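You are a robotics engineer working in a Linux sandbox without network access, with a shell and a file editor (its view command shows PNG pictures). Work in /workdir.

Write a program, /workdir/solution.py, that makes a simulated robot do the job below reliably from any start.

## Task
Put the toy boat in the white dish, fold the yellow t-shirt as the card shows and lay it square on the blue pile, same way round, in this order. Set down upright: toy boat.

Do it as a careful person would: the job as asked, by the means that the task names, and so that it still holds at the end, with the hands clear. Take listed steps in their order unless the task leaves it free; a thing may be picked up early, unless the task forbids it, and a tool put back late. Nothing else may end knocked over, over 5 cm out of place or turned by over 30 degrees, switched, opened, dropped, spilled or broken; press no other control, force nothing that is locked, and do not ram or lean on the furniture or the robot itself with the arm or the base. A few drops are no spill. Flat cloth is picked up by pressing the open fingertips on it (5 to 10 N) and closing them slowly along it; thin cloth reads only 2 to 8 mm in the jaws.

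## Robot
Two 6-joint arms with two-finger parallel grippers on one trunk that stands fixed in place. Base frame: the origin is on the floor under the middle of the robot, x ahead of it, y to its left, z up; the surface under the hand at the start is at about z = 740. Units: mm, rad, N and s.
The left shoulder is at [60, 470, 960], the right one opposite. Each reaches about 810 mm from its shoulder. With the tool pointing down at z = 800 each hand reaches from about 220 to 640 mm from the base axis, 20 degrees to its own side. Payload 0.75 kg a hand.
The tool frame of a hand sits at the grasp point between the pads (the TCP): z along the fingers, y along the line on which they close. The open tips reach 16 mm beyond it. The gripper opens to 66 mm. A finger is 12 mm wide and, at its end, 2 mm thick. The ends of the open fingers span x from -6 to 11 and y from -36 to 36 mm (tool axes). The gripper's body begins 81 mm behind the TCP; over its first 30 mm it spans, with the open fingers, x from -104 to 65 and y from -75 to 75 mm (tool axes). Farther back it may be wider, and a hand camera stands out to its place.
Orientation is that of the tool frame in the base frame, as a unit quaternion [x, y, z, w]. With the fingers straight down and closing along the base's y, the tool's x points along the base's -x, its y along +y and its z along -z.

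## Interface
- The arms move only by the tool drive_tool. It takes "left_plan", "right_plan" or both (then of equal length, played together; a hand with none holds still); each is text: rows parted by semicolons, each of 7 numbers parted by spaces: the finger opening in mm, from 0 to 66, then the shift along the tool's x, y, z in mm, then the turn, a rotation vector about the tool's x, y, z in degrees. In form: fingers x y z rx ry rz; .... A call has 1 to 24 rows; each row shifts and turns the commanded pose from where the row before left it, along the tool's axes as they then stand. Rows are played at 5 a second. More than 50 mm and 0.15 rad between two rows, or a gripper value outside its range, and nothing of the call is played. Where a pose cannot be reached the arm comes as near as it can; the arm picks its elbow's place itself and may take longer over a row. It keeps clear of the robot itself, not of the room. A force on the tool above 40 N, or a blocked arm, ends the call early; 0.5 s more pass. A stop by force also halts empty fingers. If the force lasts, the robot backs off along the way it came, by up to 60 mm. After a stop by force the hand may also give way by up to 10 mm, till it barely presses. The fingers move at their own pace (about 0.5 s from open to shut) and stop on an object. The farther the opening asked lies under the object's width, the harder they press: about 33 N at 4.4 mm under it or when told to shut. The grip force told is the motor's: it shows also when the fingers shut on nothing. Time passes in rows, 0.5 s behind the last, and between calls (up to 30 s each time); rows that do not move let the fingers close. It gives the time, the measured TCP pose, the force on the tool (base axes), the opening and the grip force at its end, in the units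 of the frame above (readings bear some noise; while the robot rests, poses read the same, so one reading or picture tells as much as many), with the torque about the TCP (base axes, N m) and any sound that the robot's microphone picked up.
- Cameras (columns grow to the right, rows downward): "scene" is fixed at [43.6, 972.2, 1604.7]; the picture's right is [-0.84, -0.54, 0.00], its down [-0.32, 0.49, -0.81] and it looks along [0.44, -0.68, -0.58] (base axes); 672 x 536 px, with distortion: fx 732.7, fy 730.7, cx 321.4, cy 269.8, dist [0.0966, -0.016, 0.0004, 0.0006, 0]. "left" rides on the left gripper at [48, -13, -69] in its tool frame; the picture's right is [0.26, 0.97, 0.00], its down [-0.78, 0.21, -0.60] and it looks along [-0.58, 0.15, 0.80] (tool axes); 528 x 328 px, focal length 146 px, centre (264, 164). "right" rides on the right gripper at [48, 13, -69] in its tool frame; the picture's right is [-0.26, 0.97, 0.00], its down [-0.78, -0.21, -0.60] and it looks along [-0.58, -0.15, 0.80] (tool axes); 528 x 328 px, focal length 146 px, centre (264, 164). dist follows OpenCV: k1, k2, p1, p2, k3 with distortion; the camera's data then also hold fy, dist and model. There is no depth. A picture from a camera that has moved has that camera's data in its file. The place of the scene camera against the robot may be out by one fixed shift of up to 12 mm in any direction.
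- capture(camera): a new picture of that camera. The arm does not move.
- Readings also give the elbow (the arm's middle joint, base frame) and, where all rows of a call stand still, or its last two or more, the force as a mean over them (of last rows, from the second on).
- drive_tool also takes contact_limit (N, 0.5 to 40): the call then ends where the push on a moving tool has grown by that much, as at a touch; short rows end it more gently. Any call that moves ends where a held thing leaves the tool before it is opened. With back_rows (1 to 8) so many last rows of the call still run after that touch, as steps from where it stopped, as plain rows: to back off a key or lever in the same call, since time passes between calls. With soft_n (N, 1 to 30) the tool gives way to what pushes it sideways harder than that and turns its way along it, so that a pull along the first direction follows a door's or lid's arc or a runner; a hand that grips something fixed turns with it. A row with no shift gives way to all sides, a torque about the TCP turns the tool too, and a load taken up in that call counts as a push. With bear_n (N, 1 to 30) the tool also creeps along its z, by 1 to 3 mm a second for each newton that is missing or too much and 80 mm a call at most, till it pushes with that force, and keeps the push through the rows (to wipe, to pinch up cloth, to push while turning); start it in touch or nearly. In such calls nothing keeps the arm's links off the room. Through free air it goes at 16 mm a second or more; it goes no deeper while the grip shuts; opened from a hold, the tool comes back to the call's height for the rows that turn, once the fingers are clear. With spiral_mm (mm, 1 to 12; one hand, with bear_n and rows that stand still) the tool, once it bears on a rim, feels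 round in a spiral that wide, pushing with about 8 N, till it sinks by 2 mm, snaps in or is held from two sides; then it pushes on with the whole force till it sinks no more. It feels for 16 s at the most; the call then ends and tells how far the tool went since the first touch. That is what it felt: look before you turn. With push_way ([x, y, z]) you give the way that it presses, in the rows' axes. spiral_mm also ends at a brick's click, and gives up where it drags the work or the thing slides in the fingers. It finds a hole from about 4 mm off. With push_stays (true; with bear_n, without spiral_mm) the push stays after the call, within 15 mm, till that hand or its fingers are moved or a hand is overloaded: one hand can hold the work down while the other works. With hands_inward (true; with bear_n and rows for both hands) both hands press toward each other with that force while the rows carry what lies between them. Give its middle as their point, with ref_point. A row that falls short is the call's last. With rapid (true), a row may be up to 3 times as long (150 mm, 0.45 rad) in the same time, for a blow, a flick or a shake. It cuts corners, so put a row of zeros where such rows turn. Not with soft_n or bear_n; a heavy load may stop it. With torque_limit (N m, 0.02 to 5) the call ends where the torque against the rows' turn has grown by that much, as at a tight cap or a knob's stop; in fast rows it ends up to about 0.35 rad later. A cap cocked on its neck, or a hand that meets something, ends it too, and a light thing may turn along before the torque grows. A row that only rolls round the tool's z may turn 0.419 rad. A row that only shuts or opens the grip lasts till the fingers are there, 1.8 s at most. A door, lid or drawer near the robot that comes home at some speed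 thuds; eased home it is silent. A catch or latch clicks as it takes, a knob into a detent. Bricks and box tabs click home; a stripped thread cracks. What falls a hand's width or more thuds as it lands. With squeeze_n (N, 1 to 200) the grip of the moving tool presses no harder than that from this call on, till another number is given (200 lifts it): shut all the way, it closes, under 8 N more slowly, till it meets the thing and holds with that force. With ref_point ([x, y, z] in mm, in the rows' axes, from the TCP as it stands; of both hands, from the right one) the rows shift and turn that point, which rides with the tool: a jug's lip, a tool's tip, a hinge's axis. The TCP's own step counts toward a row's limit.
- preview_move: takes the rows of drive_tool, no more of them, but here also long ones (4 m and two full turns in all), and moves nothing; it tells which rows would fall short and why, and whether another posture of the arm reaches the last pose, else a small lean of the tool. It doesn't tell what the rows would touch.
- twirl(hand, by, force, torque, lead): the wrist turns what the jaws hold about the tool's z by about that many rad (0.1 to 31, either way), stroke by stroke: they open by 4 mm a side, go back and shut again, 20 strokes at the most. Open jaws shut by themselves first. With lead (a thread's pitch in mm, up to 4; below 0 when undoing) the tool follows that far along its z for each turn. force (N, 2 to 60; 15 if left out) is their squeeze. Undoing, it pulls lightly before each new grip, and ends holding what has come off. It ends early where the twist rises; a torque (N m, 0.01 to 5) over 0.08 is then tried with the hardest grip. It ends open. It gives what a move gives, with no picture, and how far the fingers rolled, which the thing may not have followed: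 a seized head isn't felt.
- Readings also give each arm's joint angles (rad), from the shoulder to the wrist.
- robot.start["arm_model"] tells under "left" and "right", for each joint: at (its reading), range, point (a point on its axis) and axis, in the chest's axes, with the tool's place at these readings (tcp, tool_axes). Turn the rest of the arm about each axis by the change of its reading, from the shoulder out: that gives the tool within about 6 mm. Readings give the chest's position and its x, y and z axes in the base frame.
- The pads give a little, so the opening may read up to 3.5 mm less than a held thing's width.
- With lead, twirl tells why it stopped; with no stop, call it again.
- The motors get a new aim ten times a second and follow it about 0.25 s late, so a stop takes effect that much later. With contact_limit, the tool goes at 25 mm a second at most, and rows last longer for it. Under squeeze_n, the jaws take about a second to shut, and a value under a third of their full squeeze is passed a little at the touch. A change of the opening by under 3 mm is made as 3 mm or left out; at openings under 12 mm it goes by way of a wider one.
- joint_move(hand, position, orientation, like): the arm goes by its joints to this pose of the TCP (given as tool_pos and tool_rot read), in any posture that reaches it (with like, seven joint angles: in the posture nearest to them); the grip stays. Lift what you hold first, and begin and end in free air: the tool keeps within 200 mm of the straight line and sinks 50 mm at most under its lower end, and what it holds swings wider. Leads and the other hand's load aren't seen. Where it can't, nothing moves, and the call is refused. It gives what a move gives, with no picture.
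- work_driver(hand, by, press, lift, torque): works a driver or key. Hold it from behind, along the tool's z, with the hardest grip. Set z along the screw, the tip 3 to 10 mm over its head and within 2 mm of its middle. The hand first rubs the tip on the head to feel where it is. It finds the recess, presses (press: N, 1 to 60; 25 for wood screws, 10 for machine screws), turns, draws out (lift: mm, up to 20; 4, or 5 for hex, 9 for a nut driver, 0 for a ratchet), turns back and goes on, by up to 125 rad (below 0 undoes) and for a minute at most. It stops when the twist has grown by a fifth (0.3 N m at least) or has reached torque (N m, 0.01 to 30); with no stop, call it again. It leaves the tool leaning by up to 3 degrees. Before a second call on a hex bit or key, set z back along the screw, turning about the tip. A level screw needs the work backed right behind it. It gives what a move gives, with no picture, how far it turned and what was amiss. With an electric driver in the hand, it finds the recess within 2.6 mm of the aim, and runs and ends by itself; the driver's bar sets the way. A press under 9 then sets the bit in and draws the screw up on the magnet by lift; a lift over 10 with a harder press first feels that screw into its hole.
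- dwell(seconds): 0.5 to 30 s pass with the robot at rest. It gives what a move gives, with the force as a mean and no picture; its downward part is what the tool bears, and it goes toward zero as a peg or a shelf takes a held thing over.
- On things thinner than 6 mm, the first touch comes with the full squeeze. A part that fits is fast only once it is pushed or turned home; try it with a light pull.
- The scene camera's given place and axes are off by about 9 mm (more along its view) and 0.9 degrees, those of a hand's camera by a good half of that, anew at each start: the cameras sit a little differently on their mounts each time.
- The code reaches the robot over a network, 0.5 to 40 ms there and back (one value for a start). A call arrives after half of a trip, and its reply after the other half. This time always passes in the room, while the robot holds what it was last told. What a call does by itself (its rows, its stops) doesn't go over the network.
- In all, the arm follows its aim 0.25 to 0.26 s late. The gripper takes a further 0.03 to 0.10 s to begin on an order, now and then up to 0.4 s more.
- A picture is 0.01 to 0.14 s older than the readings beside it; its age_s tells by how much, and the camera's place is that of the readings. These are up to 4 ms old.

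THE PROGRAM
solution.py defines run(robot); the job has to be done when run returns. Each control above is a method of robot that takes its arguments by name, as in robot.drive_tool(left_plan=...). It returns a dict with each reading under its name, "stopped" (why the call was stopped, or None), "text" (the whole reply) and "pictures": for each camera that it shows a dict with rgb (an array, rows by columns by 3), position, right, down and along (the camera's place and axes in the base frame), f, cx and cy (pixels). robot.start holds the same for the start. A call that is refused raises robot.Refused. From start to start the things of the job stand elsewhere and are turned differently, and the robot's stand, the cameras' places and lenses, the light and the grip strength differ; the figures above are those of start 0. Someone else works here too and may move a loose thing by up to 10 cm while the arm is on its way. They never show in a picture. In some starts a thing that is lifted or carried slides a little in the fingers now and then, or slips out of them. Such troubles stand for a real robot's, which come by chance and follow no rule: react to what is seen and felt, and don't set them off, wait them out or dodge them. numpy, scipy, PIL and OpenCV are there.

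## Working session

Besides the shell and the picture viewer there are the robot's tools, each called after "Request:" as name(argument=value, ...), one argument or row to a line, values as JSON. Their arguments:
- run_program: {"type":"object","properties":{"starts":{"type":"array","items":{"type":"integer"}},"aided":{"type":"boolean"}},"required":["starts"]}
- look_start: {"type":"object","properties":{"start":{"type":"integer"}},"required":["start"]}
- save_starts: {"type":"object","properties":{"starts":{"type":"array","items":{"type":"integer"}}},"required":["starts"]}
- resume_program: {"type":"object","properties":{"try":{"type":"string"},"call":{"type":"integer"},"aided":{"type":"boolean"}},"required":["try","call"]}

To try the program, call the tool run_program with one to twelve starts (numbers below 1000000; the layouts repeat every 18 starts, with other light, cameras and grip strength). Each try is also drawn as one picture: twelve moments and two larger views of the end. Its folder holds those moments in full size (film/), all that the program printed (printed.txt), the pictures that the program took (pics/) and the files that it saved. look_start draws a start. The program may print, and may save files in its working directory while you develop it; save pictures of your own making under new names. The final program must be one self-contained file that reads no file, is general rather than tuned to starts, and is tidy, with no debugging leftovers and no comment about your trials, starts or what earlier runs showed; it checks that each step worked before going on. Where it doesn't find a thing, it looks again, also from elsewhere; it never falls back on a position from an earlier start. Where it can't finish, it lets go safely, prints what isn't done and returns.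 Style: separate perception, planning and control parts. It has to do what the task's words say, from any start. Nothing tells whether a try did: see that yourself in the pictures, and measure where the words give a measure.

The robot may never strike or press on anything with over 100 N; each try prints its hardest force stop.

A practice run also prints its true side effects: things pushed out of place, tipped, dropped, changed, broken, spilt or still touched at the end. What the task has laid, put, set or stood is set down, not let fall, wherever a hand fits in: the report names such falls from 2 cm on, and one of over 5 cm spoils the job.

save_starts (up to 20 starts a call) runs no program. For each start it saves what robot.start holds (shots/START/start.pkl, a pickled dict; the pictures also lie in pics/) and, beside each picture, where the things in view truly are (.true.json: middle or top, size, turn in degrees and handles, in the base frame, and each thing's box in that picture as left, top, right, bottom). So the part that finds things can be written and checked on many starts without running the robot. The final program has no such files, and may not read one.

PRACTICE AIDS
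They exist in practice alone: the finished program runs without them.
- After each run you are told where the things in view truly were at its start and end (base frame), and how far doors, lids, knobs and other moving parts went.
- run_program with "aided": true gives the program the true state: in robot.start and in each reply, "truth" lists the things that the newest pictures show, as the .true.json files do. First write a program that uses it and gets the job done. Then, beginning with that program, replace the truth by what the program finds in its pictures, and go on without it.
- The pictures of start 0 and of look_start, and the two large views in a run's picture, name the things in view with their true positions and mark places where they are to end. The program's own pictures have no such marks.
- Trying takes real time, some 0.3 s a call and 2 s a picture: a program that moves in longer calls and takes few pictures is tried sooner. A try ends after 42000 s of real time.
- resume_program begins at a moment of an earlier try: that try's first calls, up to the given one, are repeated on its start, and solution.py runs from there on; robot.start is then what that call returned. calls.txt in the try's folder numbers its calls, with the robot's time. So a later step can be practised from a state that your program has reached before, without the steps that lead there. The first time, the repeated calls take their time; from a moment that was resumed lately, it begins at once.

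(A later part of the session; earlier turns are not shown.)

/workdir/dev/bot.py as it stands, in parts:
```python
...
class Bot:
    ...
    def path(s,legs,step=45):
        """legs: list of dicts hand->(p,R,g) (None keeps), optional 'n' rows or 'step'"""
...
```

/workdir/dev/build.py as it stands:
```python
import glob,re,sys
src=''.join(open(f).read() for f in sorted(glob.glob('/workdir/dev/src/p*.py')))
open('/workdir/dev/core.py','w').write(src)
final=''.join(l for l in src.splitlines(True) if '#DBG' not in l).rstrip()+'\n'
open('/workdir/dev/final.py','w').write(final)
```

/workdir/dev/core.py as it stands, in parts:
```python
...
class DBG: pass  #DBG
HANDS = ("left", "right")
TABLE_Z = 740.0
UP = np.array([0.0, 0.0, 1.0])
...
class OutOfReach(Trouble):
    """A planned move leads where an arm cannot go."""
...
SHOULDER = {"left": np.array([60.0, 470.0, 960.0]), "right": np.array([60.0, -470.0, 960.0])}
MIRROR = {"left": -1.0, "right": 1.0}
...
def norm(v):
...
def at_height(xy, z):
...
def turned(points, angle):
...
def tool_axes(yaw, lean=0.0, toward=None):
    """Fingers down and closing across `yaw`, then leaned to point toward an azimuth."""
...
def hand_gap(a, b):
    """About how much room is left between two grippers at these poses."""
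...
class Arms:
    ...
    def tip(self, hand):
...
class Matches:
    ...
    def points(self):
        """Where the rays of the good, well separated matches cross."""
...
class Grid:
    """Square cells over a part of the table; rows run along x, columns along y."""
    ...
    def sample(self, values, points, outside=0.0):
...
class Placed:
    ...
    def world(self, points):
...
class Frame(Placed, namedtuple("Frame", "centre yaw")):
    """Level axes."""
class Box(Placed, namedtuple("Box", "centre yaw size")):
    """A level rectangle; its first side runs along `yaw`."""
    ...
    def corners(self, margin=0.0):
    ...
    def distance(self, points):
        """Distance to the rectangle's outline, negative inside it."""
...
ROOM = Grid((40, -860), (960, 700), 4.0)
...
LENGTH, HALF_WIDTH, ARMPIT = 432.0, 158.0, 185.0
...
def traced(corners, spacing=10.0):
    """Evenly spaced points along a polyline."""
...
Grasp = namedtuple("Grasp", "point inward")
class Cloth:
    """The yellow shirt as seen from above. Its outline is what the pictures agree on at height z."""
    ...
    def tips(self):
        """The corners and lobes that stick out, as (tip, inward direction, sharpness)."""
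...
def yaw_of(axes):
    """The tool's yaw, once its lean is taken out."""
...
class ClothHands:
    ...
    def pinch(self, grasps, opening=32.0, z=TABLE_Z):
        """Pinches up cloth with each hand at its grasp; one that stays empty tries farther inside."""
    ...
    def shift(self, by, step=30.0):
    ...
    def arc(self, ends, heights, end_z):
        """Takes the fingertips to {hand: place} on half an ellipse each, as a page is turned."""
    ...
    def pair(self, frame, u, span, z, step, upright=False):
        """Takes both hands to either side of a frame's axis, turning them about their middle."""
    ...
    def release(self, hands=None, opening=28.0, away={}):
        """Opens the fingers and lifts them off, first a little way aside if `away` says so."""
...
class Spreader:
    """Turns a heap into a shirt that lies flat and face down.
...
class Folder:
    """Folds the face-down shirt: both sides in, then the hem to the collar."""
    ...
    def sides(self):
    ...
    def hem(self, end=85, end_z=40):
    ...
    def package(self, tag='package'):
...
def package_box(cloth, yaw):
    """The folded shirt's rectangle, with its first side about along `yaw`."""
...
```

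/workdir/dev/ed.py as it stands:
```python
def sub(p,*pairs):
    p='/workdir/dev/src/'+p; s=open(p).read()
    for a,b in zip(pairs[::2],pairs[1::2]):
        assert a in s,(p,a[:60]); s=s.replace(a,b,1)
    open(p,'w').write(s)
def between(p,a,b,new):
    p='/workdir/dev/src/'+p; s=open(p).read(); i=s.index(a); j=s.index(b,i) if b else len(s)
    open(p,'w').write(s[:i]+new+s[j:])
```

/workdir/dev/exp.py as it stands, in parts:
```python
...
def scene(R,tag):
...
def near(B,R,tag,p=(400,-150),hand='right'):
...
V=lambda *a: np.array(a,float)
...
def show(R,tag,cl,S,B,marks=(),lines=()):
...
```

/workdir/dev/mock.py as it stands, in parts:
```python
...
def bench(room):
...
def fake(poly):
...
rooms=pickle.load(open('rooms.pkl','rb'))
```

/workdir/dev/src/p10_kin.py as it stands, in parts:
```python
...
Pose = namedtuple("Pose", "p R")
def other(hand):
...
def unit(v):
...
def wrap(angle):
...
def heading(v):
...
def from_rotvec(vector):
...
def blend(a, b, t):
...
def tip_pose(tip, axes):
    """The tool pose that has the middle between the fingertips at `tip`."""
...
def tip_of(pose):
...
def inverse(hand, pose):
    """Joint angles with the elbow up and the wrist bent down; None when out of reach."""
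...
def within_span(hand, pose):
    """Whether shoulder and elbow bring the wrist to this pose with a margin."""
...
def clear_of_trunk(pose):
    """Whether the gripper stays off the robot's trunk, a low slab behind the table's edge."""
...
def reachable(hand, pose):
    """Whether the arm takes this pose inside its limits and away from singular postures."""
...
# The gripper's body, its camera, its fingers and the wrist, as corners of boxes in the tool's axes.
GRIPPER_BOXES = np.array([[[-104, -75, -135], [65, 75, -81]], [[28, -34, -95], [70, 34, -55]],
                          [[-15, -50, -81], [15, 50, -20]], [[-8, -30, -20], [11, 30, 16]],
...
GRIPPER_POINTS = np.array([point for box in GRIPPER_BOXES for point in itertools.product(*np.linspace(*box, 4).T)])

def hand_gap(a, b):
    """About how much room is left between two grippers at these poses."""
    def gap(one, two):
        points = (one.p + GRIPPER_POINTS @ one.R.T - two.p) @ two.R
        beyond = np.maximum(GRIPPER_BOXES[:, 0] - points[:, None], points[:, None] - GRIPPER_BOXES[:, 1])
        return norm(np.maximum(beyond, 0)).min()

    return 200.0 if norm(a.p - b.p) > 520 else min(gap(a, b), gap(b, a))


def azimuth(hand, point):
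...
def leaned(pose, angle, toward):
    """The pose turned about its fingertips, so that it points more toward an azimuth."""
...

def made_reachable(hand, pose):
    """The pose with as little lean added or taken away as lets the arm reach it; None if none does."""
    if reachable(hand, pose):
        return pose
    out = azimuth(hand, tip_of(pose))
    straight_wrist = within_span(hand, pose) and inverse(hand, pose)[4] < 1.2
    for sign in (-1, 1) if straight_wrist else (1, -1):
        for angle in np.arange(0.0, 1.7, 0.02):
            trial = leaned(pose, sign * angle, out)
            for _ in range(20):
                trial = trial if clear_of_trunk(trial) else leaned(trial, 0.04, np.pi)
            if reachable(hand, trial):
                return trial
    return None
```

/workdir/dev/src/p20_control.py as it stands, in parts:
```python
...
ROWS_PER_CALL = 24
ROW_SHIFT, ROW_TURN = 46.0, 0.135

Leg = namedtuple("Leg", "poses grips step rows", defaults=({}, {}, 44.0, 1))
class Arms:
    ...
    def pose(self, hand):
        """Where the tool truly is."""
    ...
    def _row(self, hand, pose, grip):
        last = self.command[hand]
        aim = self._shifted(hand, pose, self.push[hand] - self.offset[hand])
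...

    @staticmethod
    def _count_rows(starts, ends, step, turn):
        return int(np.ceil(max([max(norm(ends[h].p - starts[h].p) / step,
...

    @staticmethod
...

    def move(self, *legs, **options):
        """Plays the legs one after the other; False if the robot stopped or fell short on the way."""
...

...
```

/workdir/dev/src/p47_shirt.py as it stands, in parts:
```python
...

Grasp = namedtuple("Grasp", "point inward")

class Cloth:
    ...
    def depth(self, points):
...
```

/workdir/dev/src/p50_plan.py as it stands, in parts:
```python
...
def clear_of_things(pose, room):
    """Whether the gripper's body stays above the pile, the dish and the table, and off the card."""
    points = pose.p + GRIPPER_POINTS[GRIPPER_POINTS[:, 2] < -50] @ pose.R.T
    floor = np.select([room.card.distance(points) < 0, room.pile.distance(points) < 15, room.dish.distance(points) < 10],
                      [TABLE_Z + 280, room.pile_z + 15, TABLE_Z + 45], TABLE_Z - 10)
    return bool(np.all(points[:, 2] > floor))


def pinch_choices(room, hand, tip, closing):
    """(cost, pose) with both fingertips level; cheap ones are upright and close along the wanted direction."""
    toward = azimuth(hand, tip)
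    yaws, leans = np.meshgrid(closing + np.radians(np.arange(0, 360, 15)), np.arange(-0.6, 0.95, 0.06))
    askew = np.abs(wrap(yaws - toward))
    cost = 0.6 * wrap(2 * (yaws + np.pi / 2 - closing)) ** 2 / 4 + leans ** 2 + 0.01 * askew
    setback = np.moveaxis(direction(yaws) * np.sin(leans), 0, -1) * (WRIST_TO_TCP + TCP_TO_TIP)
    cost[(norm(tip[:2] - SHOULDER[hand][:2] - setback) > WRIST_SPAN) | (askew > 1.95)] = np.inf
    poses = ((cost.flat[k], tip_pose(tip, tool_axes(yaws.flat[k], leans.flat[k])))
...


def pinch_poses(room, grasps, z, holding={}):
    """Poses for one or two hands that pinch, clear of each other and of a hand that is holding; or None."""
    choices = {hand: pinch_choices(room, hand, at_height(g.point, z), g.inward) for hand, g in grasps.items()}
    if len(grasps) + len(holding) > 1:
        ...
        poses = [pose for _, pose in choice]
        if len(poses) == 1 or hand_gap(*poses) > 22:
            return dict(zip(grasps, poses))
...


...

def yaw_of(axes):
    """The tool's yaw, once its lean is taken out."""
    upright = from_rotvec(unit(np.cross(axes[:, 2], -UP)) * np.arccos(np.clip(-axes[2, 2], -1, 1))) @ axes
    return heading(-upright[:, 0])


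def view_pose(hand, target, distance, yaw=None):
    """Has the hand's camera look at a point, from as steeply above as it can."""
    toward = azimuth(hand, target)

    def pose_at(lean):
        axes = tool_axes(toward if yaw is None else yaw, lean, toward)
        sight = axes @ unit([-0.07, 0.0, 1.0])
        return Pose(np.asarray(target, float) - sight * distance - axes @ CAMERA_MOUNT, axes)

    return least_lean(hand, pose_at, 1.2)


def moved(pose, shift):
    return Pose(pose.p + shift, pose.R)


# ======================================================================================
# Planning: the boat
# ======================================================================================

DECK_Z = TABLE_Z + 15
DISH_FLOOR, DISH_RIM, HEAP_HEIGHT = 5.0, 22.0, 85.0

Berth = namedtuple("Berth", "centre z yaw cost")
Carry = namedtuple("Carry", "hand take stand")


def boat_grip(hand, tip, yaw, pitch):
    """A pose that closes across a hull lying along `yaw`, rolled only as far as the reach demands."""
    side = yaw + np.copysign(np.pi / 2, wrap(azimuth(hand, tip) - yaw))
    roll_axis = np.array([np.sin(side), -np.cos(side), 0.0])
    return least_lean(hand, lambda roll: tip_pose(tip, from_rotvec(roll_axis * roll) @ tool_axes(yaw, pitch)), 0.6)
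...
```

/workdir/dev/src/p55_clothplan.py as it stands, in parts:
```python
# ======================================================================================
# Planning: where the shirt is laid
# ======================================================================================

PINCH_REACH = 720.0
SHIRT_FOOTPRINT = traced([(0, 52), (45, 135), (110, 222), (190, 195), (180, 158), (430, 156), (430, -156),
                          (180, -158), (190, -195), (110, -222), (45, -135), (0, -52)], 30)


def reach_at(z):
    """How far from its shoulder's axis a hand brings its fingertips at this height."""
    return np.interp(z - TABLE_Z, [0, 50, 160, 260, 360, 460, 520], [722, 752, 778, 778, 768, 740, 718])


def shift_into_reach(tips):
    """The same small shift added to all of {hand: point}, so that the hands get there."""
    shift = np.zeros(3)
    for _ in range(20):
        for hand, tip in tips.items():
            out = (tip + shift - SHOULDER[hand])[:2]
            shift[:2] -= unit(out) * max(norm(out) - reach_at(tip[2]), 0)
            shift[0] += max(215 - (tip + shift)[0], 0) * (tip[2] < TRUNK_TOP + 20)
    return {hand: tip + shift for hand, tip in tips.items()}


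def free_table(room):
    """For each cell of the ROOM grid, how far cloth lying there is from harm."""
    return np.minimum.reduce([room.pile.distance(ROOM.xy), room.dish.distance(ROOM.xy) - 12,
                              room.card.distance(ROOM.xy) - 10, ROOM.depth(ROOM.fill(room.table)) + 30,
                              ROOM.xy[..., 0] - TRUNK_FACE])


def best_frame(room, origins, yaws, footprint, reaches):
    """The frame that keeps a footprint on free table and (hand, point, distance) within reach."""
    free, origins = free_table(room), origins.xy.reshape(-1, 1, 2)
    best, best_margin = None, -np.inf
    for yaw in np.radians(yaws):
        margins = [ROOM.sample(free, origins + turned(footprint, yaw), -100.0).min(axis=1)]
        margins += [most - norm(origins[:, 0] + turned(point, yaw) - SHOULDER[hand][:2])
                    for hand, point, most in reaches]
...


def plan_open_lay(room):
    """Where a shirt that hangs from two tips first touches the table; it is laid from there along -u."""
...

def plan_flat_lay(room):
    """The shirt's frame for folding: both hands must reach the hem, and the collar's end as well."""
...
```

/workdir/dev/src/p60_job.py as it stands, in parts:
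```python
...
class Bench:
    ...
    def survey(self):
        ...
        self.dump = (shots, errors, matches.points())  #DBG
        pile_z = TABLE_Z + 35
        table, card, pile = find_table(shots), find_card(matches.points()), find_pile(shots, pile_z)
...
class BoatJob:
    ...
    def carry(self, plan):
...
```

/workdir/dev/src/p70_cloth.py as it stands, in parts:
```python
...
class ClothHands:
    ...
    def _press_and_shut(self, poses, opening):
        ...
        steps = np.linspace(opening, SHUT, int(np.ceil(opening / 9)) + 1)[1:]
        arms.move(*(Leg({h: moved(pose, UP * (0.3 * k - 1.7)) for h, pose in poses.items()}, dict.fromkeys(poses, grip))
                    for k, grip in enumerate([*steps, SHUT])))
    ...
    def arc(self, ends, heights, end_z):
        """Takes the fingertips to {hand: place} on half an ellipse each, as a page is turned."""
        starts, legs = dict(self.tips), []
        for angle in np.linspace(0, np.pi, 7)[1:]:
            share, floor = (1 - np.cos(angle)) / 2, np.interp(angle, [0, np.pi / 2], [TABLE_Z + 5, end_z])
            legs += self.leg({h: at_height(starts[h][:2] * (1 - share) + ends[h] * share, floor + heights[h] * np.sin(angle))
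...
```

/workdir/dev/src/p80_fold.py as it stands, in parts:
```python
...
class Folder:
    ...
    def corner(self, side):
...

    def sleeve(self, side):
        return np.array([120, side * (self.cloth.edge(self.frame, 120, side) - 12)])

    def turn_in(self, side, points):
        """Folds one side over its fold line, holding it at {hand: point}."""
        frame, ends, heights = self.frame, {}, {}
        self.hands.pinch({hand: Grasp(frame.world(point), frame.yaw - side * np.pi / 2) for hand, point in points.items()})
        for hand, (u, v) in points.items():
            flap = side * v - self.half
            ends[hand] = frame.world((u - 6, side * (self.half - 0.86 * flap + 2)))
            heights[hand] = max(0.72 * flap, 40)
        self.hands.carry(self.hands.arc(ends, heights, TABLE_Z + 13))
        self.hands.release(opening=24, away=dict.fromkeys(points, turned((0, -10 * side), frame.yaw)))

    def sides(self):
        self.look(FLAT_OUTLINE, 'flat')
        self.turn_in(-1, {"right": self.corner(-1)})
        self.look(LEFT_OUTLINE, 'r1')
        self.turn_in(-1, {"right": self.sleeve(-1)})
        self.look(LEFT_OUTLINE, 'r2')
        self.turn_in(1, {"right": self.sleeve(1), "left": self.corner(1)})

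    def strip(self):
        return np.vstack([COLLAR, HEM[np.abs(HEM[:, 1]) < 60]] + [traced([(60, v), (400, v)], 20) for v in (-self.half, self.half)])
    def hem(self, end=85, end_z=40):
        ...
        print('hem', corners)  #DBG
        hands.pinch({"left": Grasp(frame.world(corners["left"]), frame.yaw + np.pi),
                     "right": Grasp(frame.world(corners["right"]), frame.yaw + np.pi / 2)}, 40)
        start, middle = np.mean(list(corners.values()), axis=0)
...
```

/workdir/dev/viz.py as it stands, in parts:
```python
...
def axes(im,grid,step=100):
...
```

```bash
cd /workdir/dev; python3 - <<'E'
import sys; sys.path.insert(0,'/workdir/dev')
from ed import *
sub('p70_cloth.py','UP * (0.3 * k - 1.7)','UP * (1.1 * k - 1)','''        starts, legs = dict(self.tips), []
''','''        starts, legs = dict(self.tips), []
        self.axes = {hand: tool_axes(yaw_of(self.axes[hand])) for hand in ends}
''')
sub('p80_fold.py','''            ends[hand] = frame.world((u - 6, side * (self.half - 0.86 * flap + 2)))
''','''            ends[hand] = frame.world((u - 6, side * (self.half - 0.86 * flap - (22 if u > ARMPIT else 0))))
''','max(0.72 * flap, 40)','max(0.72 * flap, 50)')
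E
python3 build.py; cat mock.py | head -60; cat t7.py
```

```text
from exp import *
import io,contextlib,core
class Fake:
    """A robot that follows its commands exactly; records the closest approach of the two grippers."""
    class Refused(Exception): pass
    def __init__(s):
        s.P={h:parked(h) for h in HANDS}; s.o={h:66. for h in HANDS}; s.t=0.; s.held=0.; s.start=s.last=s.reply(); s.near=1e9; s.lean=0; s.trace=[]
    def reply(s):
        r={'time_s':s.t,'stopped':None,'text':''}
        for h in HANDS: r.update({h+'_tool_pos':s.P[h].p,h+'_tool_rot':Rotation.from_matrix(s.P[h].R).as_quat(),h+'_opening':max(s.o[h],3.),h+'_wrist_force':[0,0,0],h+'_grasp_force':0})
        s.last=r; return r
    def drive_tool(s,**kw):
        rows={h:[np.array(r.split(),float) for r in kw[h+'_plan'].split(';')] for h in HANDS if h+'_plan' in kw}
        n=len(list(rows.values())[0]); k=3 if kw.get('rapid') else 1; t=s.t
        for i in range(n):
            for h in rows:
                r=rows[h][i]; assert norm(r[1:4])<=50*k and np.radians(norm(r[4:]))<=0.15*k,(r,kw.keys())
                s.P[h]=Pose(s.P[h].p+s.P[h].R@r[1:4],s.P[h].R@from_rotvec(np.radians(r[4:]))); s.o[h]=r[0]
            b={h:[s.P[h].p+s.P[h].R@np.array(c) for c in itertools.product((-90,0,65),(-70,0,70),(-85,-130))] for h in HANDS}
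            s.near=min(s.near,norm(np.array(b['left'])[:,None]-np.array(b['right'])).min()); s.trace.append(dict(s.P))
        s.t+=n*0.2+0.5
        if min(s.o.values())<1: s.held+=s.t-t
        return s.reply()
    def joint_move(s,hand,position,orientation):
        s.P[hand]=Pose(np.array(position),Rotation.from_quat(orientation).as_matrix()); s.t+=0.8; return s.reply()
def bench(room):
    R=Fake(); B=Bench(R); B.room=room; B.arms.adrift=set()
    class E:
        def shoot(s,h): return None
    B.eyes=E(); DBG.show=lambda *a,**k:None; DBG.scene=lambda *a:None
    return R,B,ClothHands(B)
def fake(poly):
    c=Cloth.__new__(Cloth); c.mask=CLOTH.fill(np.asarray(poly,float)); c.points=CLOTH.xy[c.mask]; c.depth_map=CLOTH.depth(c.mask); return c
rooms=pickle.load(open('rooms.pkl','rb'))
from mock import *
for s,(room,heap) in rooms.items():
    R,B,C=bench(room); o=io.StringIO(); err=''; t0=time.time()
    with contextlib.redirect_stdout(o):
        S=Spreader(B,C); a=plan_open_lay(room); b=plan_hem_swap(room); m=ROOM.xy[heap].mean(0)
        ov=S.overview
        try:
            cl=fake(ROOM.xy[heap][cv2.convexHull(ROOM.xy[heap].astype(np.float32),returnPoints=False)[:,0]])
            k=-0.75 if s==4 else 0
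            g={'left':Grasp(m+turned((-80,85),k),-0.8+k),'right':Grasp(m+turned((95,-55),k),2.6+k)}
            st=S.stretch
            def stretch(f,u,z):
                C.carry(C.lift(100),C.pair(f,u,230,z,44),C.pair(f,u,290,z,24)); return 290
            S.stretch=stretch
            S.open_up(g)
            F=Frame(a.world((0,-110)),a.yaw+0.38); F=Frame(a.world((-50,20))-LENGTH*direction(F.yaw),F.yaw)
            cl=fake(F.world(SHIRT_FOOTPRINT)); g=hem_grasps(cl,F,False); ok=takeable(g); S.lay_flat(g)
            cl=fake(S.flat.world(SHIRT_FOOTPRINT)); g=hem_grasps(cl,S.flat,False)
            S.overview=lambda: fake(Frame(b.world((14-LENGTH,0)),b.yaw).world(SHIRT_FOOTPRINT))
            g=S.swap_hem(g); S.lay_flat(g)
        except Exception as e: err=traceback.format_exc()[-500:]+o.getvalue()[-300:]
    print(s,[(f.centre,round(np.degrees(f.yaw))) for f in(a,b)],[round(float(l.split()[-1])) for l in o.getvalue().splitlines()[:3]],ok,'t %.0f held %.0f near %.0f'%(R.t,R.held,min(hand_gap(*p.values()) for p in R.trace)),round(time.time()-t0,1),err)
```

```bash
cd /workdir/dev; python3 - <<'E'
import sys; sys.path.insert(0,'/workdir/dev')
from ed import *
sub('p55_clothplan.py','def plan_flat_lay','''def laying_path(length):
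    """(u, height, step) for hands that lay a hanging package down, centred on u = 0 and collar toward +u."""
    hang, end = length - EDGE_INSET, EDGE_INSET - length / 2
    return [(end + hang + 12, hang + 30, 34), (end + hang + 10, hang + 6, 12), (end + hang / 2 + 6, hang / 2 + 12, 22),
            (end + 22, 40, 22), (end, 14, 14)]


def plan_pile_lay(room, length, span):
    """The frame nearest to the pile's along which both hands can lay the package."""
    pile, path = room.pile, np.array(laying_path(length))
    best, best_miss = None, np.inf
    for aside, turn in itertools.product(np.arange(0, 260, 5), np.radians(np.arange(-30, 31, 2))):
        frame = Box(pile.centre - (0, aside), pile.yaw + turn, pile.size)
        miss = np.mean(norm(frame.corners() - pile.corners()) ** 2)
        if miss < best_miss and all(np.all(norm(frame.world(path[:, :2] * (1, 0) - (0, MIRROR[hand] * span / 2)) - SHOULDER[hand][:2])
                                           <= reach_at(room.pile_z + path[:, 1])) for hand in HANDS):
            best, best_miss = frame, miss
    print('pile lay', pile, best, np.sqrt(best_miss))  #DBG
    return best


def plan_flat_lay''','PINCH_REACH = 720.0','PINCH_REACH = 720.0\nEDGE_INSET = 12.0')
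sub('p60_job.py','pile_z = TABLE_Z + 35','pile_z = TABLE_Z + 42')
open('/workdir/dev/src/p85_stack.py','w').write('''# ======================================================================================
# The job: onto the pile
# ======================================================================================

class Stacker:
    """Turns the folded shirt over onto the pile and squares it there."""

    def __init__(self, bench, hands):
        self.bench, self.hands = bench, hands

    def turn_over(self, package):
        """Lifts the package by its fold, and lays it collar first so that its underside comes up."""
        hands, length, top = self.hands, package.size[0], self.bench.room.pile_z
        edge, half = length / 2 - EDGE_INSET, package.size[1] / 2 - 22
        hands.pinch({hand: Grasp(package.world((edge, -MIRROR[hand] * half)), package.yaw + np.pi) for hand in HANDS}, 48)
        span = hands.span() + 10
        lay = plan_pile_lay(self.bench.room, length, span)
        hands.carry(*(hands.pair(package, u, span, z, step) for u, z, step in
                      ((edge - 10, TABLE_Z + 50, 17), (0, TABLE_Z + length - 20, 25), (-30, top + length + 20, 22))))
        DBG.scene('up')  #DBG
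        over, *down = laying_path(length)
        hands.carry(hands.pair(lay, over[0], span, top + over[1], over[2]))
        DBG.scene('over')  #DBG
        hands.carry(*(hands.pair(lay, u, span, top + height, step) for u, height, step in down))
        print('laid', *[(hands.arms.tip(h) - hands.tips[h], hands.arms.opening[h]) for h in HANDS])  #DBG
        hands.release(opening=44, away=dict.fromkeys(HANDS, turned((-6, 0), lay.yaw)))
        return lay

    def look(self, near, tag='pile'):
        room = self.bench.room
        shots = self.bench.look({"left": at_height(near.centre - (40, 0), room.pile_z)}, 380, 0.0)
        cloth = Cloth(shots, room, room.pile_z + 10)
        box = package_box(cloth, near.yaw)
        print('on pile', box, room.pile)  #DBG
        DBG.show(tag, cloth, [], [traced(np.vstack([b.corners(), b.corners()[:1]])) for b in (box, room.pile)])  #DBG
        return box


''')
E
python3 build.py; cat > t14.py <<'E'
from mock import *
rng=np.random.default_rng(int(sys.argv[1]) if len(sys.argv)>1 else 0)
for s,(room,heap) in rooms.items():
    room=room._replace(pile_z=782.); R,B,C=bench(room); o=io.StringIO(); err=''; t0=time.time()
    with contextlib.redirect_stdout(o):
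        try:
            S=Spreader(B,C); f=S.flat; f=Frame(f.centre+rng.normal(0,8,2)+(8,-12),f.yaw+rng.normal(0.03,0.03))
            F=Folder(B,C,f)
            def look(outline,tag=''):
                for u in (70,320): B.look({"right": at_height(F.frame.world((u, 0)), TABLE_Z)}, 400, F.frame.yaw)
                F.cloth=fake(F.frame.world(SHIRT_FOOTPRINT if tag!='strip' else [(0,93),(432,80),(432,-80),(0,-93)]))
            F.look=look; F.sides(); F.hem()
            box=Box(f.world((112,0)),f.yaw,V(224,186)); K=Stacker(B,C); lay=K.turn_over(box)
            B.look({"left": at_height(lay.centre - (40, 0), room.pile_z)}, 380, 0.0)
            err='off %s %.0f'%(lay.centre-room.pile.centre,np.degrees(lay.yaw-room.pile.yaw))
        except Exception as e: err=' '.join(l.split(', in ')[-1] for l in traceback.format_exc().splitlines() if ', in ' in l)+repr(e)+o.getvalue()[-200:]
    print(s,f.centre,round(np.degrees(f.yaw)),'t %.0f held %.0f near %.0f'%(R.t,R.held,min(hand_gap(*p.values()) for p in R.trace)),round(time.time()-t0,1),err)
E
python3 t14.py
```

```text
0 [ 239.  -263.1] 31 t 103 held 36 near 14 0.7 off [  0. -20.] -12
1 [ 238.8 -266.3] 30 t 103 held 36 near 11 0.7 off [ 0. -5.] -2
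2 [ 248.4 -278.4] 32 t 103 held 35 near 9 0.7 off [0. 0.] 0
3 [ 197.9 -321. ] 27 t 44 held 11 near 23 0.4 <module> sides turn_in carry move _interpolate _in_reachOutOfReach("a move would leave the arms' reach"), array([ 0. , -0. ,  3.4]), 147, 45) ('left', 3.0, 0, array([503.7,  -9.2, 740. ]), array([ 0. , -0. ,  3.4]), -3, 28)
UNREACHABLE {'left': (array([ 548.1, -110.5,  753. ]), array([ 0.,  0., -1.]))}

4 [ 189.4 -335.8] 34 t 37 held 11 near 200 0.3 <module> sides turn_in pinchMishap('the cloth is out of reach')8027744533
  shut 1.5 ('right', 3.0, 0, array([ 612.7, -224. ,  740. ]), array([0. , 0. , 3.4]), 4, 45)
  shut 1.5 ('right', 3.0, 0, array([ 405. , -443.6,  740. ]), array([ 0. , -0. ,  3.4]), 34, 0)

5 [ 232.1 -266.4] 29 t 103 held 36 near 8 0.7 off [  0. -20.] -8
6 [ 241.3 -283.7] 32 t 63 held 17 near 8 0.4 <module> hem carry move _interpolateOutOfReach('a move would make the hands meet'),  4.5]), -43, 34) ('right', 3.0, 0, array([ 631.3, -115. ,  740. ]), array([-0. , -0. ,  4.5]), 47, 24)
HANDS MEET [25, 25, 25, 25, 25, 25, 25, 25, 25, 25, 25, 25, 25, 25, 24, 23, 23, 22, 21, 12, 2]

7 [ 248.9 -267.3] 30 t 92 held 31 near 24 0.8 <module> turn_over carry move _interpolate _in_reachOutOfReach("a move would leave the arms' reach") Box(centre=array([390.4, 288.7]), yaw=np.float64(-0.33377690889683087), size=array([218.5, 185.3])) 85.58628253308154
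UNREACHABLE {'right': (array([376.9, 213. , 900. ]), array([ 0. ,  0.1, -1. ]))}

8 [ 245.2 -261.2] 28 t 93 held 32 near 13 0.7 <module> turn_over carry move _interpolate _in_reachOutOfReach("a move would leave the arms' reach")Box(centre=array([392.3, 289.4]), yaw=np.float64(-0.35133659470232165), size=array([218.9, 184.3])) 118.82738147191796
UNREACHABLE {'right': (array([377.4, 213.9, 900. ]), array([ 0. ,  0.1, -1. ]))}

9 [ 230.6 -265.7] 30 t 103 held 36 near 12 0.8 off [  0. -10.] -10
10 [ 229.9 -263.7] 29 t 102 held 36 near 11 0.8 off [  0. -25.] -8
11 [ 242.3 -296.3] 36 t 63 held 17 near 17 0.5 <module> hem carry move _interpolateOutOfReach('a move would make the hands meet') 4.5]), -24, 41) ('right', 3.0, 0, array([ 621.3, -101.9,  740. ]), array([-0. , -0. ,  4.5]), 51, 24)
HANDS MEET [23, 23, 23, 23, 23, 23, 23, 23, 23, 23, 23, 23, 23, 23, 18, 14, 9, 4, 0, 0, 0, 0, 0]

12 [ 214.8 -269. ] 28 t 65 held 17 near 23 0.5 <module> hem carry move _interpolateOutOfReach('a move would make the hands meet') -0. ,  4.5]), -32, 48) ('right', 3.0, 0, array([ 617.6, -131.8,  740. ]), array([-0. , -0. ,  4.5]), 28, 28)
HANDS MEET [27, 27, 27, 27, 27, 27, 27, 27, 27, 27, 27, 27, 27, 20, 13, 6, 0, 0, 0, 0, 0]

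13 [ 249.9 -272.1] 32 t 102 held 36 near 14 0.7 off [0. 0.] 0
14 [ 242.8 -285.7] 33 t 58 held 16 near 28 0.4 <module> hem pinchMishap('the cloth is out of reach') -46.1, 740. ]), array([-0. , -0. ,  3.4]), 3, 24) ('left', 3.0, 0, array([512.7,  58.6, 740. ]), array([-0. ,  0. ,  3.4]), 3, 10)
hem {'left': array([419.6,  68.9]), 'right': array([419.5, -68.2])}

15 [ 235.5 -250.3] 33 t 67 held 22 near 10 0.5 <module> hem release move _interpolateOutOfReach('a move would make the hands meet')1.7 ('left', 3.0, 0, array([550. ,  35.5, 740. ]), array([-0. ,  0. ,  4.5]), -57, 31) ('right', 3.0, 0, array([625.3, -79.1, 740. ]), array([ 0. , -0. ,  4.5]), 33, 28)
HANDS MEET [10, 10, 3, 7, 10]

16 [ 246.4 -275.5] 33 t 63 held 17 near 23 0.7 <module> hem carry move _interpolateOutOfReach('a move would make the hands meet')4.5]), -27, 41) ('right', 3.0, 0, array([ 635.2, -101.2,  740. ]), array([ 0. , -0. ,  4.5]), 48, 34)
HANDS MEET [23, 23, 23, 23, 23, 23, 23, 23, 23, 23, 23, 23, 23, 23, 19, 16, 13, 9, 6, 2, 0, 0, 0]

17 [ 228.3 -262. ] 31 t 63 held 17 near 17 0.7 <module> hem carry move _interpolateOutOfReach('a move would make the hands meet'),  4.5]), -59, 31) ('right', 3.0, 0, array([ 623.5, -106.4,  740. ]), array([-0. , -0. ,  4.5]), 31, 24)
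HANDS MEET [23, 23, 23, 23, 23, 23, 23, 23, 23, 23, 23, 23, 23, 23, 23, 23, 23, 23, 23, 15, 8]
```

```bash
cd /workdir/dev; python3 - <<'E'
import sys; sys.path.insert(0,'/workdir/dev')
from ed import *
sub('p10_kin.py','[[28, -34, -95], [70, 34, -55]]','[[28, -34, -95], [62, 34, -60]]',
'''def hand_gap(a, b):''','''def body_points(pose):
    """Points all over the gripper behind its fingers."""
    return pose.p + GRIPPER_POINTS[GRIPPER_POINTS[:, 2] < -50] @ pose.R.T


def hand_gap(a, b):''')
between('p10_kin.py','def made_reachable',None,'''def yaw_of(axes):
    """The tool's yaw, once its lean is taken out."""
    upright = from_rotvec(unit(np.cross(axes[:, 2], -UP)) * np.arccos(np.clip(-axes[2, 2], -1, 1))) @ axes
    return heading(-upright[:, 0])


def made_reachable(hand, pose):
    """The pose with as little lean added or taken away as lets the arm reach it; None if none does."""
    if reachable(hand, pose):
        return pose
    tip = tip_of(pose)
    for share in (0.0, 0.5, 1.0):
        start = tip_pose(tip, blend(pose, Pose(tip, tool_axes(yaw_of(pose.R))), share).R)
        straight_wrist = within_span(hand, start) and inverse(hand, start)[4] < 1.2
        for sign, angle in itertools.product((-1, 1) if straight_wrist else (1, -1), np.arange(0.0, 1.7, 0.02)):
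            trial = leaned(start, sign * angle, azimuth(hand, tip))
            for _ in range(20):
                trial = trial if clear_of_trunk(trial) else leaned(trial, 0.04, np.pi)
            if reachable(hand, trial):
                return trial
    return None


def kept_apart(poses, movable, gap):
    """Both hands' poses, the movable ones leaned back from each other until the gap is kept; or None."""
    poses = dict(poses)
    for _ in range(20):
        if hand_gap(*poses.values()) >= gap:
            return poses
        for hand in movable:
            trial = leaned(poses[hand], 0.04, heading(tip_of(poses[other(hand)]) - tip_of(poses[hand])))
            if reachable(hand, trial) and body_points(trial)[:, 2].min() > TABLE_Z + 8:
                poses[hand] = trial
    return None


''')
between('p50_plan.py','def yaw_of','def view_pose','')
sub('p50_plan.py','pose.p + GRIPPER_POINTS[GRIPPER_POINTS[:, 2] < -50] @ pose.R.T','body_points(pose)','TABLE_Z - 10)','TABLE_Z)',
'def pinch_choices(room, hand, tip, closing):','def pinch_choices(room, hand, grasp, z):',
'''    toward = azimuth(hand, tip)
    yaws, leans = np.meshgrid(closing +''','''    tip, toward, closing = at_height(grasp.point, z), azimuth(hand, grasp.point), grasp.inward
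    yaws, leans = np.meshgrid(closing +''',
'''    setback =''','''    if grasp.facing is not None:
        cost[np.abs(wrap(yaws - grasp.facing)) > 1.2] = np.inf
    setback =''','(askew > 1.95)','(askew > 2.1)',
'pinch_choices(room, hand, at_height(g.point, z), g.inward) for hand, g in','pinch_choices(room, hand, grasp, z) for hand, grasp in','hand_gap(*poses) > 22','hand_gap(*poses) > 16')
sub('p47_shirt.py','namedtuple("Grasp", "point inward")','namedtuple("Grasp", "point inward facing", defaults=(None,))')
between('p20_control.py','    @staticmethod\n    def _in_reach','    def move(','''    def _feasible(self, poses, others):
        """The poses, leaned as far as the arms' reach and the other hand demand."""
        fixed = {hand: made_reachable(hand, pose) for hand, pose in poses.items()}
        if any(pose is None for pose in fixed.values()):
            print('UNREACHABLE', {h: (tip_of(p), p.R[:, 2]) for h, p in poses.items() if fixed[h] is None})  #DBG
            raise OutOfReach("a move would leave the arms' reach")
        fixed = kept_apart({**others, **fixed}, poses, min(hand_gap(*others.values()), HAND_GAP))
        if fixed is None:
            print('HANDS MEET', {h: tip_of(p) for h, p in poses.items()})  #DBG
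            raise OutOfReach("a move would make the hands meet")
        return {hand: fixed[hand] for hand in poses}

    def _interpolate(self, legs, rapid):
        """One (poses, grips) pair for each row; every pose is one that the arm can reach."""
        rows, poses, grips = [], dict(self.goal), dict(self.grip)
        most_shift, most_turn = np.array([ROW_SHIFT, ROW_TURN]) * (3 if rapid else 1)
        for leg in legs:
            starts, ends, grips = dict(poses), self._feasible(leg.poses, poses), {**grips, **leg.grips}
            count = max(leg.rows, self._count_rows(starts, ends, leg.step, 0.9 * most_turn))
            for t in np.arange(1, count + 1) / count:
                stop = self._feasible({hand: blend(starts[hand], ends[hand], t) for hand in ends}, poses)
                pieces = self._count_rows(poses, stop, most_shift, most_turn)
                rows += [({**poses, **{hand: blend(poses[hand], stop[hand], part) for hand in stop}}, grips)
                         for part in np.arange(1, pieces + 1) / pieces]
                poses = rows[-1][0]
        return rows

''')
sub('p20_control.py','ROW_SHIFT, ROW_TURN = 46.0, 0.135','ROW_SHIFT, ROW_TURN = 46.0, 0.135\nHAND_GAP = 14.0')
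between('p55_clothplan.py','def best_frame','def plan_open_lay','''def margins(room, origins, yaw, footprint, reaches):
    """For each origin, the room to spare round a footprint and in the (hand, point, distance) reaches."""
    spare = [ROOM.sample(free_table(room), origins[:, None] + turned(footprint, yaw), -100.0).min(axis=1)]
    spare += [most - norm(origins + turned(point, yaw) - SHOULDER[hand][:2]) for hand, point, most in reaches]
    return -10 * np.logaddexp.reduce(-np.array(spare) / 10)


def best_frame(room, grid, yaws, footprint, reaches):
    """Of the frames with an origin on the grid and one of the yaws (degrees), the one with most to spare."""
    origins, yaws = grid.xy.reshape(-1, 2), np.radians(yaws)
    spare = np.array([margins(room, origins, yaw, footprint, reaches) for yaw in yaws])
    best_yaw, best_origin = np.unravel_index(spare.argmax(), spare.shape)
    print('best_frame', origins[best_origin], np.degrees(yaws[best_yaw]), spare.max())  #DBG
    return Frame(origins[best_origin], yaws[best_yaw])


''')
sub('p55_clothplan.py','def laying_path','''def plan_strip_shift(room, frame):
    """How far to draw the shirt along so that both hands reach what the later folds need."""
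    shifts = Grid((-60, -30), (60, 130), 10).xy.reshape(-1, 2)
    footprint = traced([(0, 110), (440, 110), (440, -110), (0, -110), (0, 110)], 30)
    spare = margins(room, frame.centre + shifts, frame.yaw, footprint,
                    [("left", (415, 15), 732), ("left", (420, 72), 705), ("left", (85, 72), 735), ("right", (420, -72), 705)])
    return shifts[np.argmax(np.minimum(spare, 0) - 0.2 * norm(shifts))]


def laying_path''')
between('p80_fold.py','    def sleeve(','    def sides','''    def sleeve(self, side):
        """The outermost place on a sleeve that the fingers can get at."""
        cloth, room = self.cloth, self.bench.room
        rim = cloth.points[(np.abs(cloth.depth(cloth.points) - 12) < 2) & (cloth.points[:, 0] > 215)
                           & (room.pile.distance(cloth.points) > 36)]
        local = self.frame.local(rim)
        return local[np.argmax(side * local[:, 1] - 0.012 * (local[:, 0] - 130) ** 2)]

    def turn_in(self, side, points, shift=(0, 0)):
        """Folds one side over its fold line, holding it at {hand: point}; the shirt is first drawn along by `shift`."""
        hands, frame, ends, heights = self.hands, self.frame, {}, {}
        hands.pinch({hand: Grasp(frame.world(point), frame.yaw - side * np.pi / 2) for hand, point in points.items()})
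        if norm(shift) > 0:
            hands.carry(hands.shift(UP * 15, 15), hands.shift(at_height(shift, 0), 16))
            self.frame = frame = Frame(frame.centre + shift, frame.yaw)
        for hand, (u, v) in points.items():
            flap = side * v - self.half
            ends[hand] = frame.world((u - 6, side * (self.half - 0.86 * flap - (22 if u > 300 else 0))))
            heights[hand] = max(0.72 * flap, 50)
        hands.carry(hands.arc(ends, heights, TABLE_Z + 13))
        hands.release(opening=24, away=dict.fromkeys(points, turned((0, -10 * side), frame.yaw)))

''')
sub('p80_fold.py','''"left": self.corner(1)})

    def strip''','''"left": self.corner(1)}, plan_strip_shift(self.bench.room, self.frame))

    def strip''','frame.yaw + np.pi),','frame.yaw + np.pi, frame.yaw - 1.2),','frame.yaw + np.pi / 2)}, 40)','frame.yaw + np.pi / 2, frame.yaw)}, 40)')
sub('p85_stack.py','package.yaw + np.pi) for hand in HANDS}, 48)','package.yaw + np.pi, package.yaw + MIRROR[hand] * np.pi / 2)\n                     for hand in HANDS}, 48)')
E
python3 build.py; sed -i 's/c.depth_map=CLOTH.depth(c.mask)/c.depth_map=CLOTH.depth(c.mask)/' mock.py; python3 t14.py | cut -c1-330
```

```text
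0 [ 239.  -263.1] 31 t 100 held 37 near 16 1.1 off [  0. -20.] -12
1 [ 238.8 -266.3] 30 t 100 held 37 near 16 1.0 off [ 0. -5.] -2
2 [ 248.4 -278.4] 32 t 99 held 36 near 14 1.0 off [0. 0.] 0
3 [ 197.9 -321. ] 27 t 59 held 17 near 17 0.7 <module> hem pinchMishap('the cloth is out of reach')80., 740.]), array([ 0. , -0. ,  3.4]), 177, 34) ('left', 3.0, 0, array([503.7,  -9.2, 740. ]), array([-0. ,  0. ,  3.4]), -33, 21)
hem {'left': array([420.8,  68.8]), 'right': array([420.2, -68.6])}

4 [ 189.4 -335.8] 34 t 103 held 39 near 14 1.2 off [0. 0.] 0
5 [ 232.1 -266.4] 29 t 100 held 37 near 14 1.0 off [  0. -20.] -8
6 [ 241.3 -283.7] 32 t 99 held 36 near 15 1.0 off [0. 0.] 0
7 [ 248.9 -267.3] 30 t 100 held 37 near 14 1.0 off [  0. -85.] -4
8 [ 245.2 -261.2] 28 t 100 held 37 near 14 1.1 off [   0. -115.] -12
9 [ 230.6 -265.7] 30 t 100 held 37 near 14 1.0 off [  0. -10.] -10
10 [ 229.9 -263.7] 29 t 100 held 37 near 17 1.0 off [  0. -25.] -8
11 [ 242.3 -296.3] 36 t 99 held 36 near 17 1.0 off [  0. -10.] -10
12 [ 214.8 -269. ] 28 t 64 held 18 near 15 0.8 <module> hem carry move _interpolate _feasibleOutOfReach('a move would make the hands meet'), -0. ,  4.5]), -32, 45) ('right', 3.0, 0, array([ 627.6, -101.8,  740. ]), array([0. , 0. , 4.5]), 28, 41)
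HANDS MEET {'left': array([ 281., -132.,  795.]), 'right': array([ 345.2, -252.4,  795. ])}

13 [ 249.9 -272.1] 32 t 99 held 36 near 16 1.0 off [0. 0.] 0
14 [ 242.8 -285.7] 33 t 56 held 15 near 19 0.7 <module> hem pinchMishap('the cloth is out of reach')28., -46., 740.]), array([0. , 0. , 3.4]), 3, 28) ('left', 3.0, 0, array([512.7,  58.6, 740. ]), array([-0. ,  0. ,  3.4]), 18, 14)
hem {'left': array([419.6,  68.9]), 'right': array([419.5, -68.2])}

15 [ 235.5 -250.3] 33 t 87 held 31 near 15 1.1 <module> turn_over carry move _interpolate _feasibleOutOfReach("a move would leave the arms' reach")) Box(centre=array([355.6, 304.9]), yaw=np.float64(-0.2851708900515221), size=array([218.2, 182.6])) 41.21447229008282
UNREACHABLE {'right': (array([238.2, 260.1, 796. ]), array([ 0.1,  0.3, -1. ]))}

16 [ 246.4 -275.5] 33 t 100 held 37 near 15 1.0 off [  0. -10.] -6
17 [ 228.3 -262. ] 31 t 99 held 35 near 14 1.0 off [  0. -30.] -12
```

```bash
cd /workdir; ls; ls dev dev/src; wc -l dev/src/*.py; cat solution.py
```

```text
dev
pics
runs
shots
solution.py
start0
dev:
__pycache__
bot.py
build.py
cl.py
core.py
ed.py
exp.py
final.py
fitm.py
fold1.py
fric.py
fric2.py
harness.py
kin.py
lay1.py
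mm.py
mock.py
mont.py
o.sh
rooms.pkl
rooms.py
sfm.py
src
t1.py
t10.py
t11.py
t12.py
t13.py
t14.py
t2.py
t3.py
t4.py
t5.py
t6.py
t7.py
t8.py
t9.py
tcal.py
tmos.py
viz.py

dev/src:
p00_head.py
p10_kin.py
p20_control.py
p30_calib.py
p40_see.py
p45_find.py
p47_shirt.py
p50_plan.py
p55_clothplan.py
p60_job.py
p70_cloth.py
p75_spread.py
p80_fold.py
p85_stack.py
   29 dev/src/p00_head.py
  211 dev/src/p10_kin.py
  149 dev/src/p20_control.py
  118 dev/src/p30_calib.py
  119 dev/src/p40_see.py
  164 dev/src/p45_find.py
  140 dev/src/p47_shirt.py
  174 dev/src/p50_plan.py
  135 dev/src/p55_clothplan.py
  141 dev/src/p60_job.py
  112 dev/src/p70_cloth.py
  131 dev/src/p75_spread.py
   90 dev/src/p80_fold.py
   39 dev/src/p85_stack.py
 1752 total
import sys; sys.path.insert(0,'/workdir/dev')
from exp import *
def run(robot):
    R,B,C=resumed(robot,'022_start2'); hook(R,B)
    try:
        F=Folder(B,C,Frame(V(243.7,-296.4),0.601)); F.sides(); F.hem(); F.package(); DBG.scene('end')
    except Exception: traceback.print_exc(file=sys.stdout)
    R.say('end')
```

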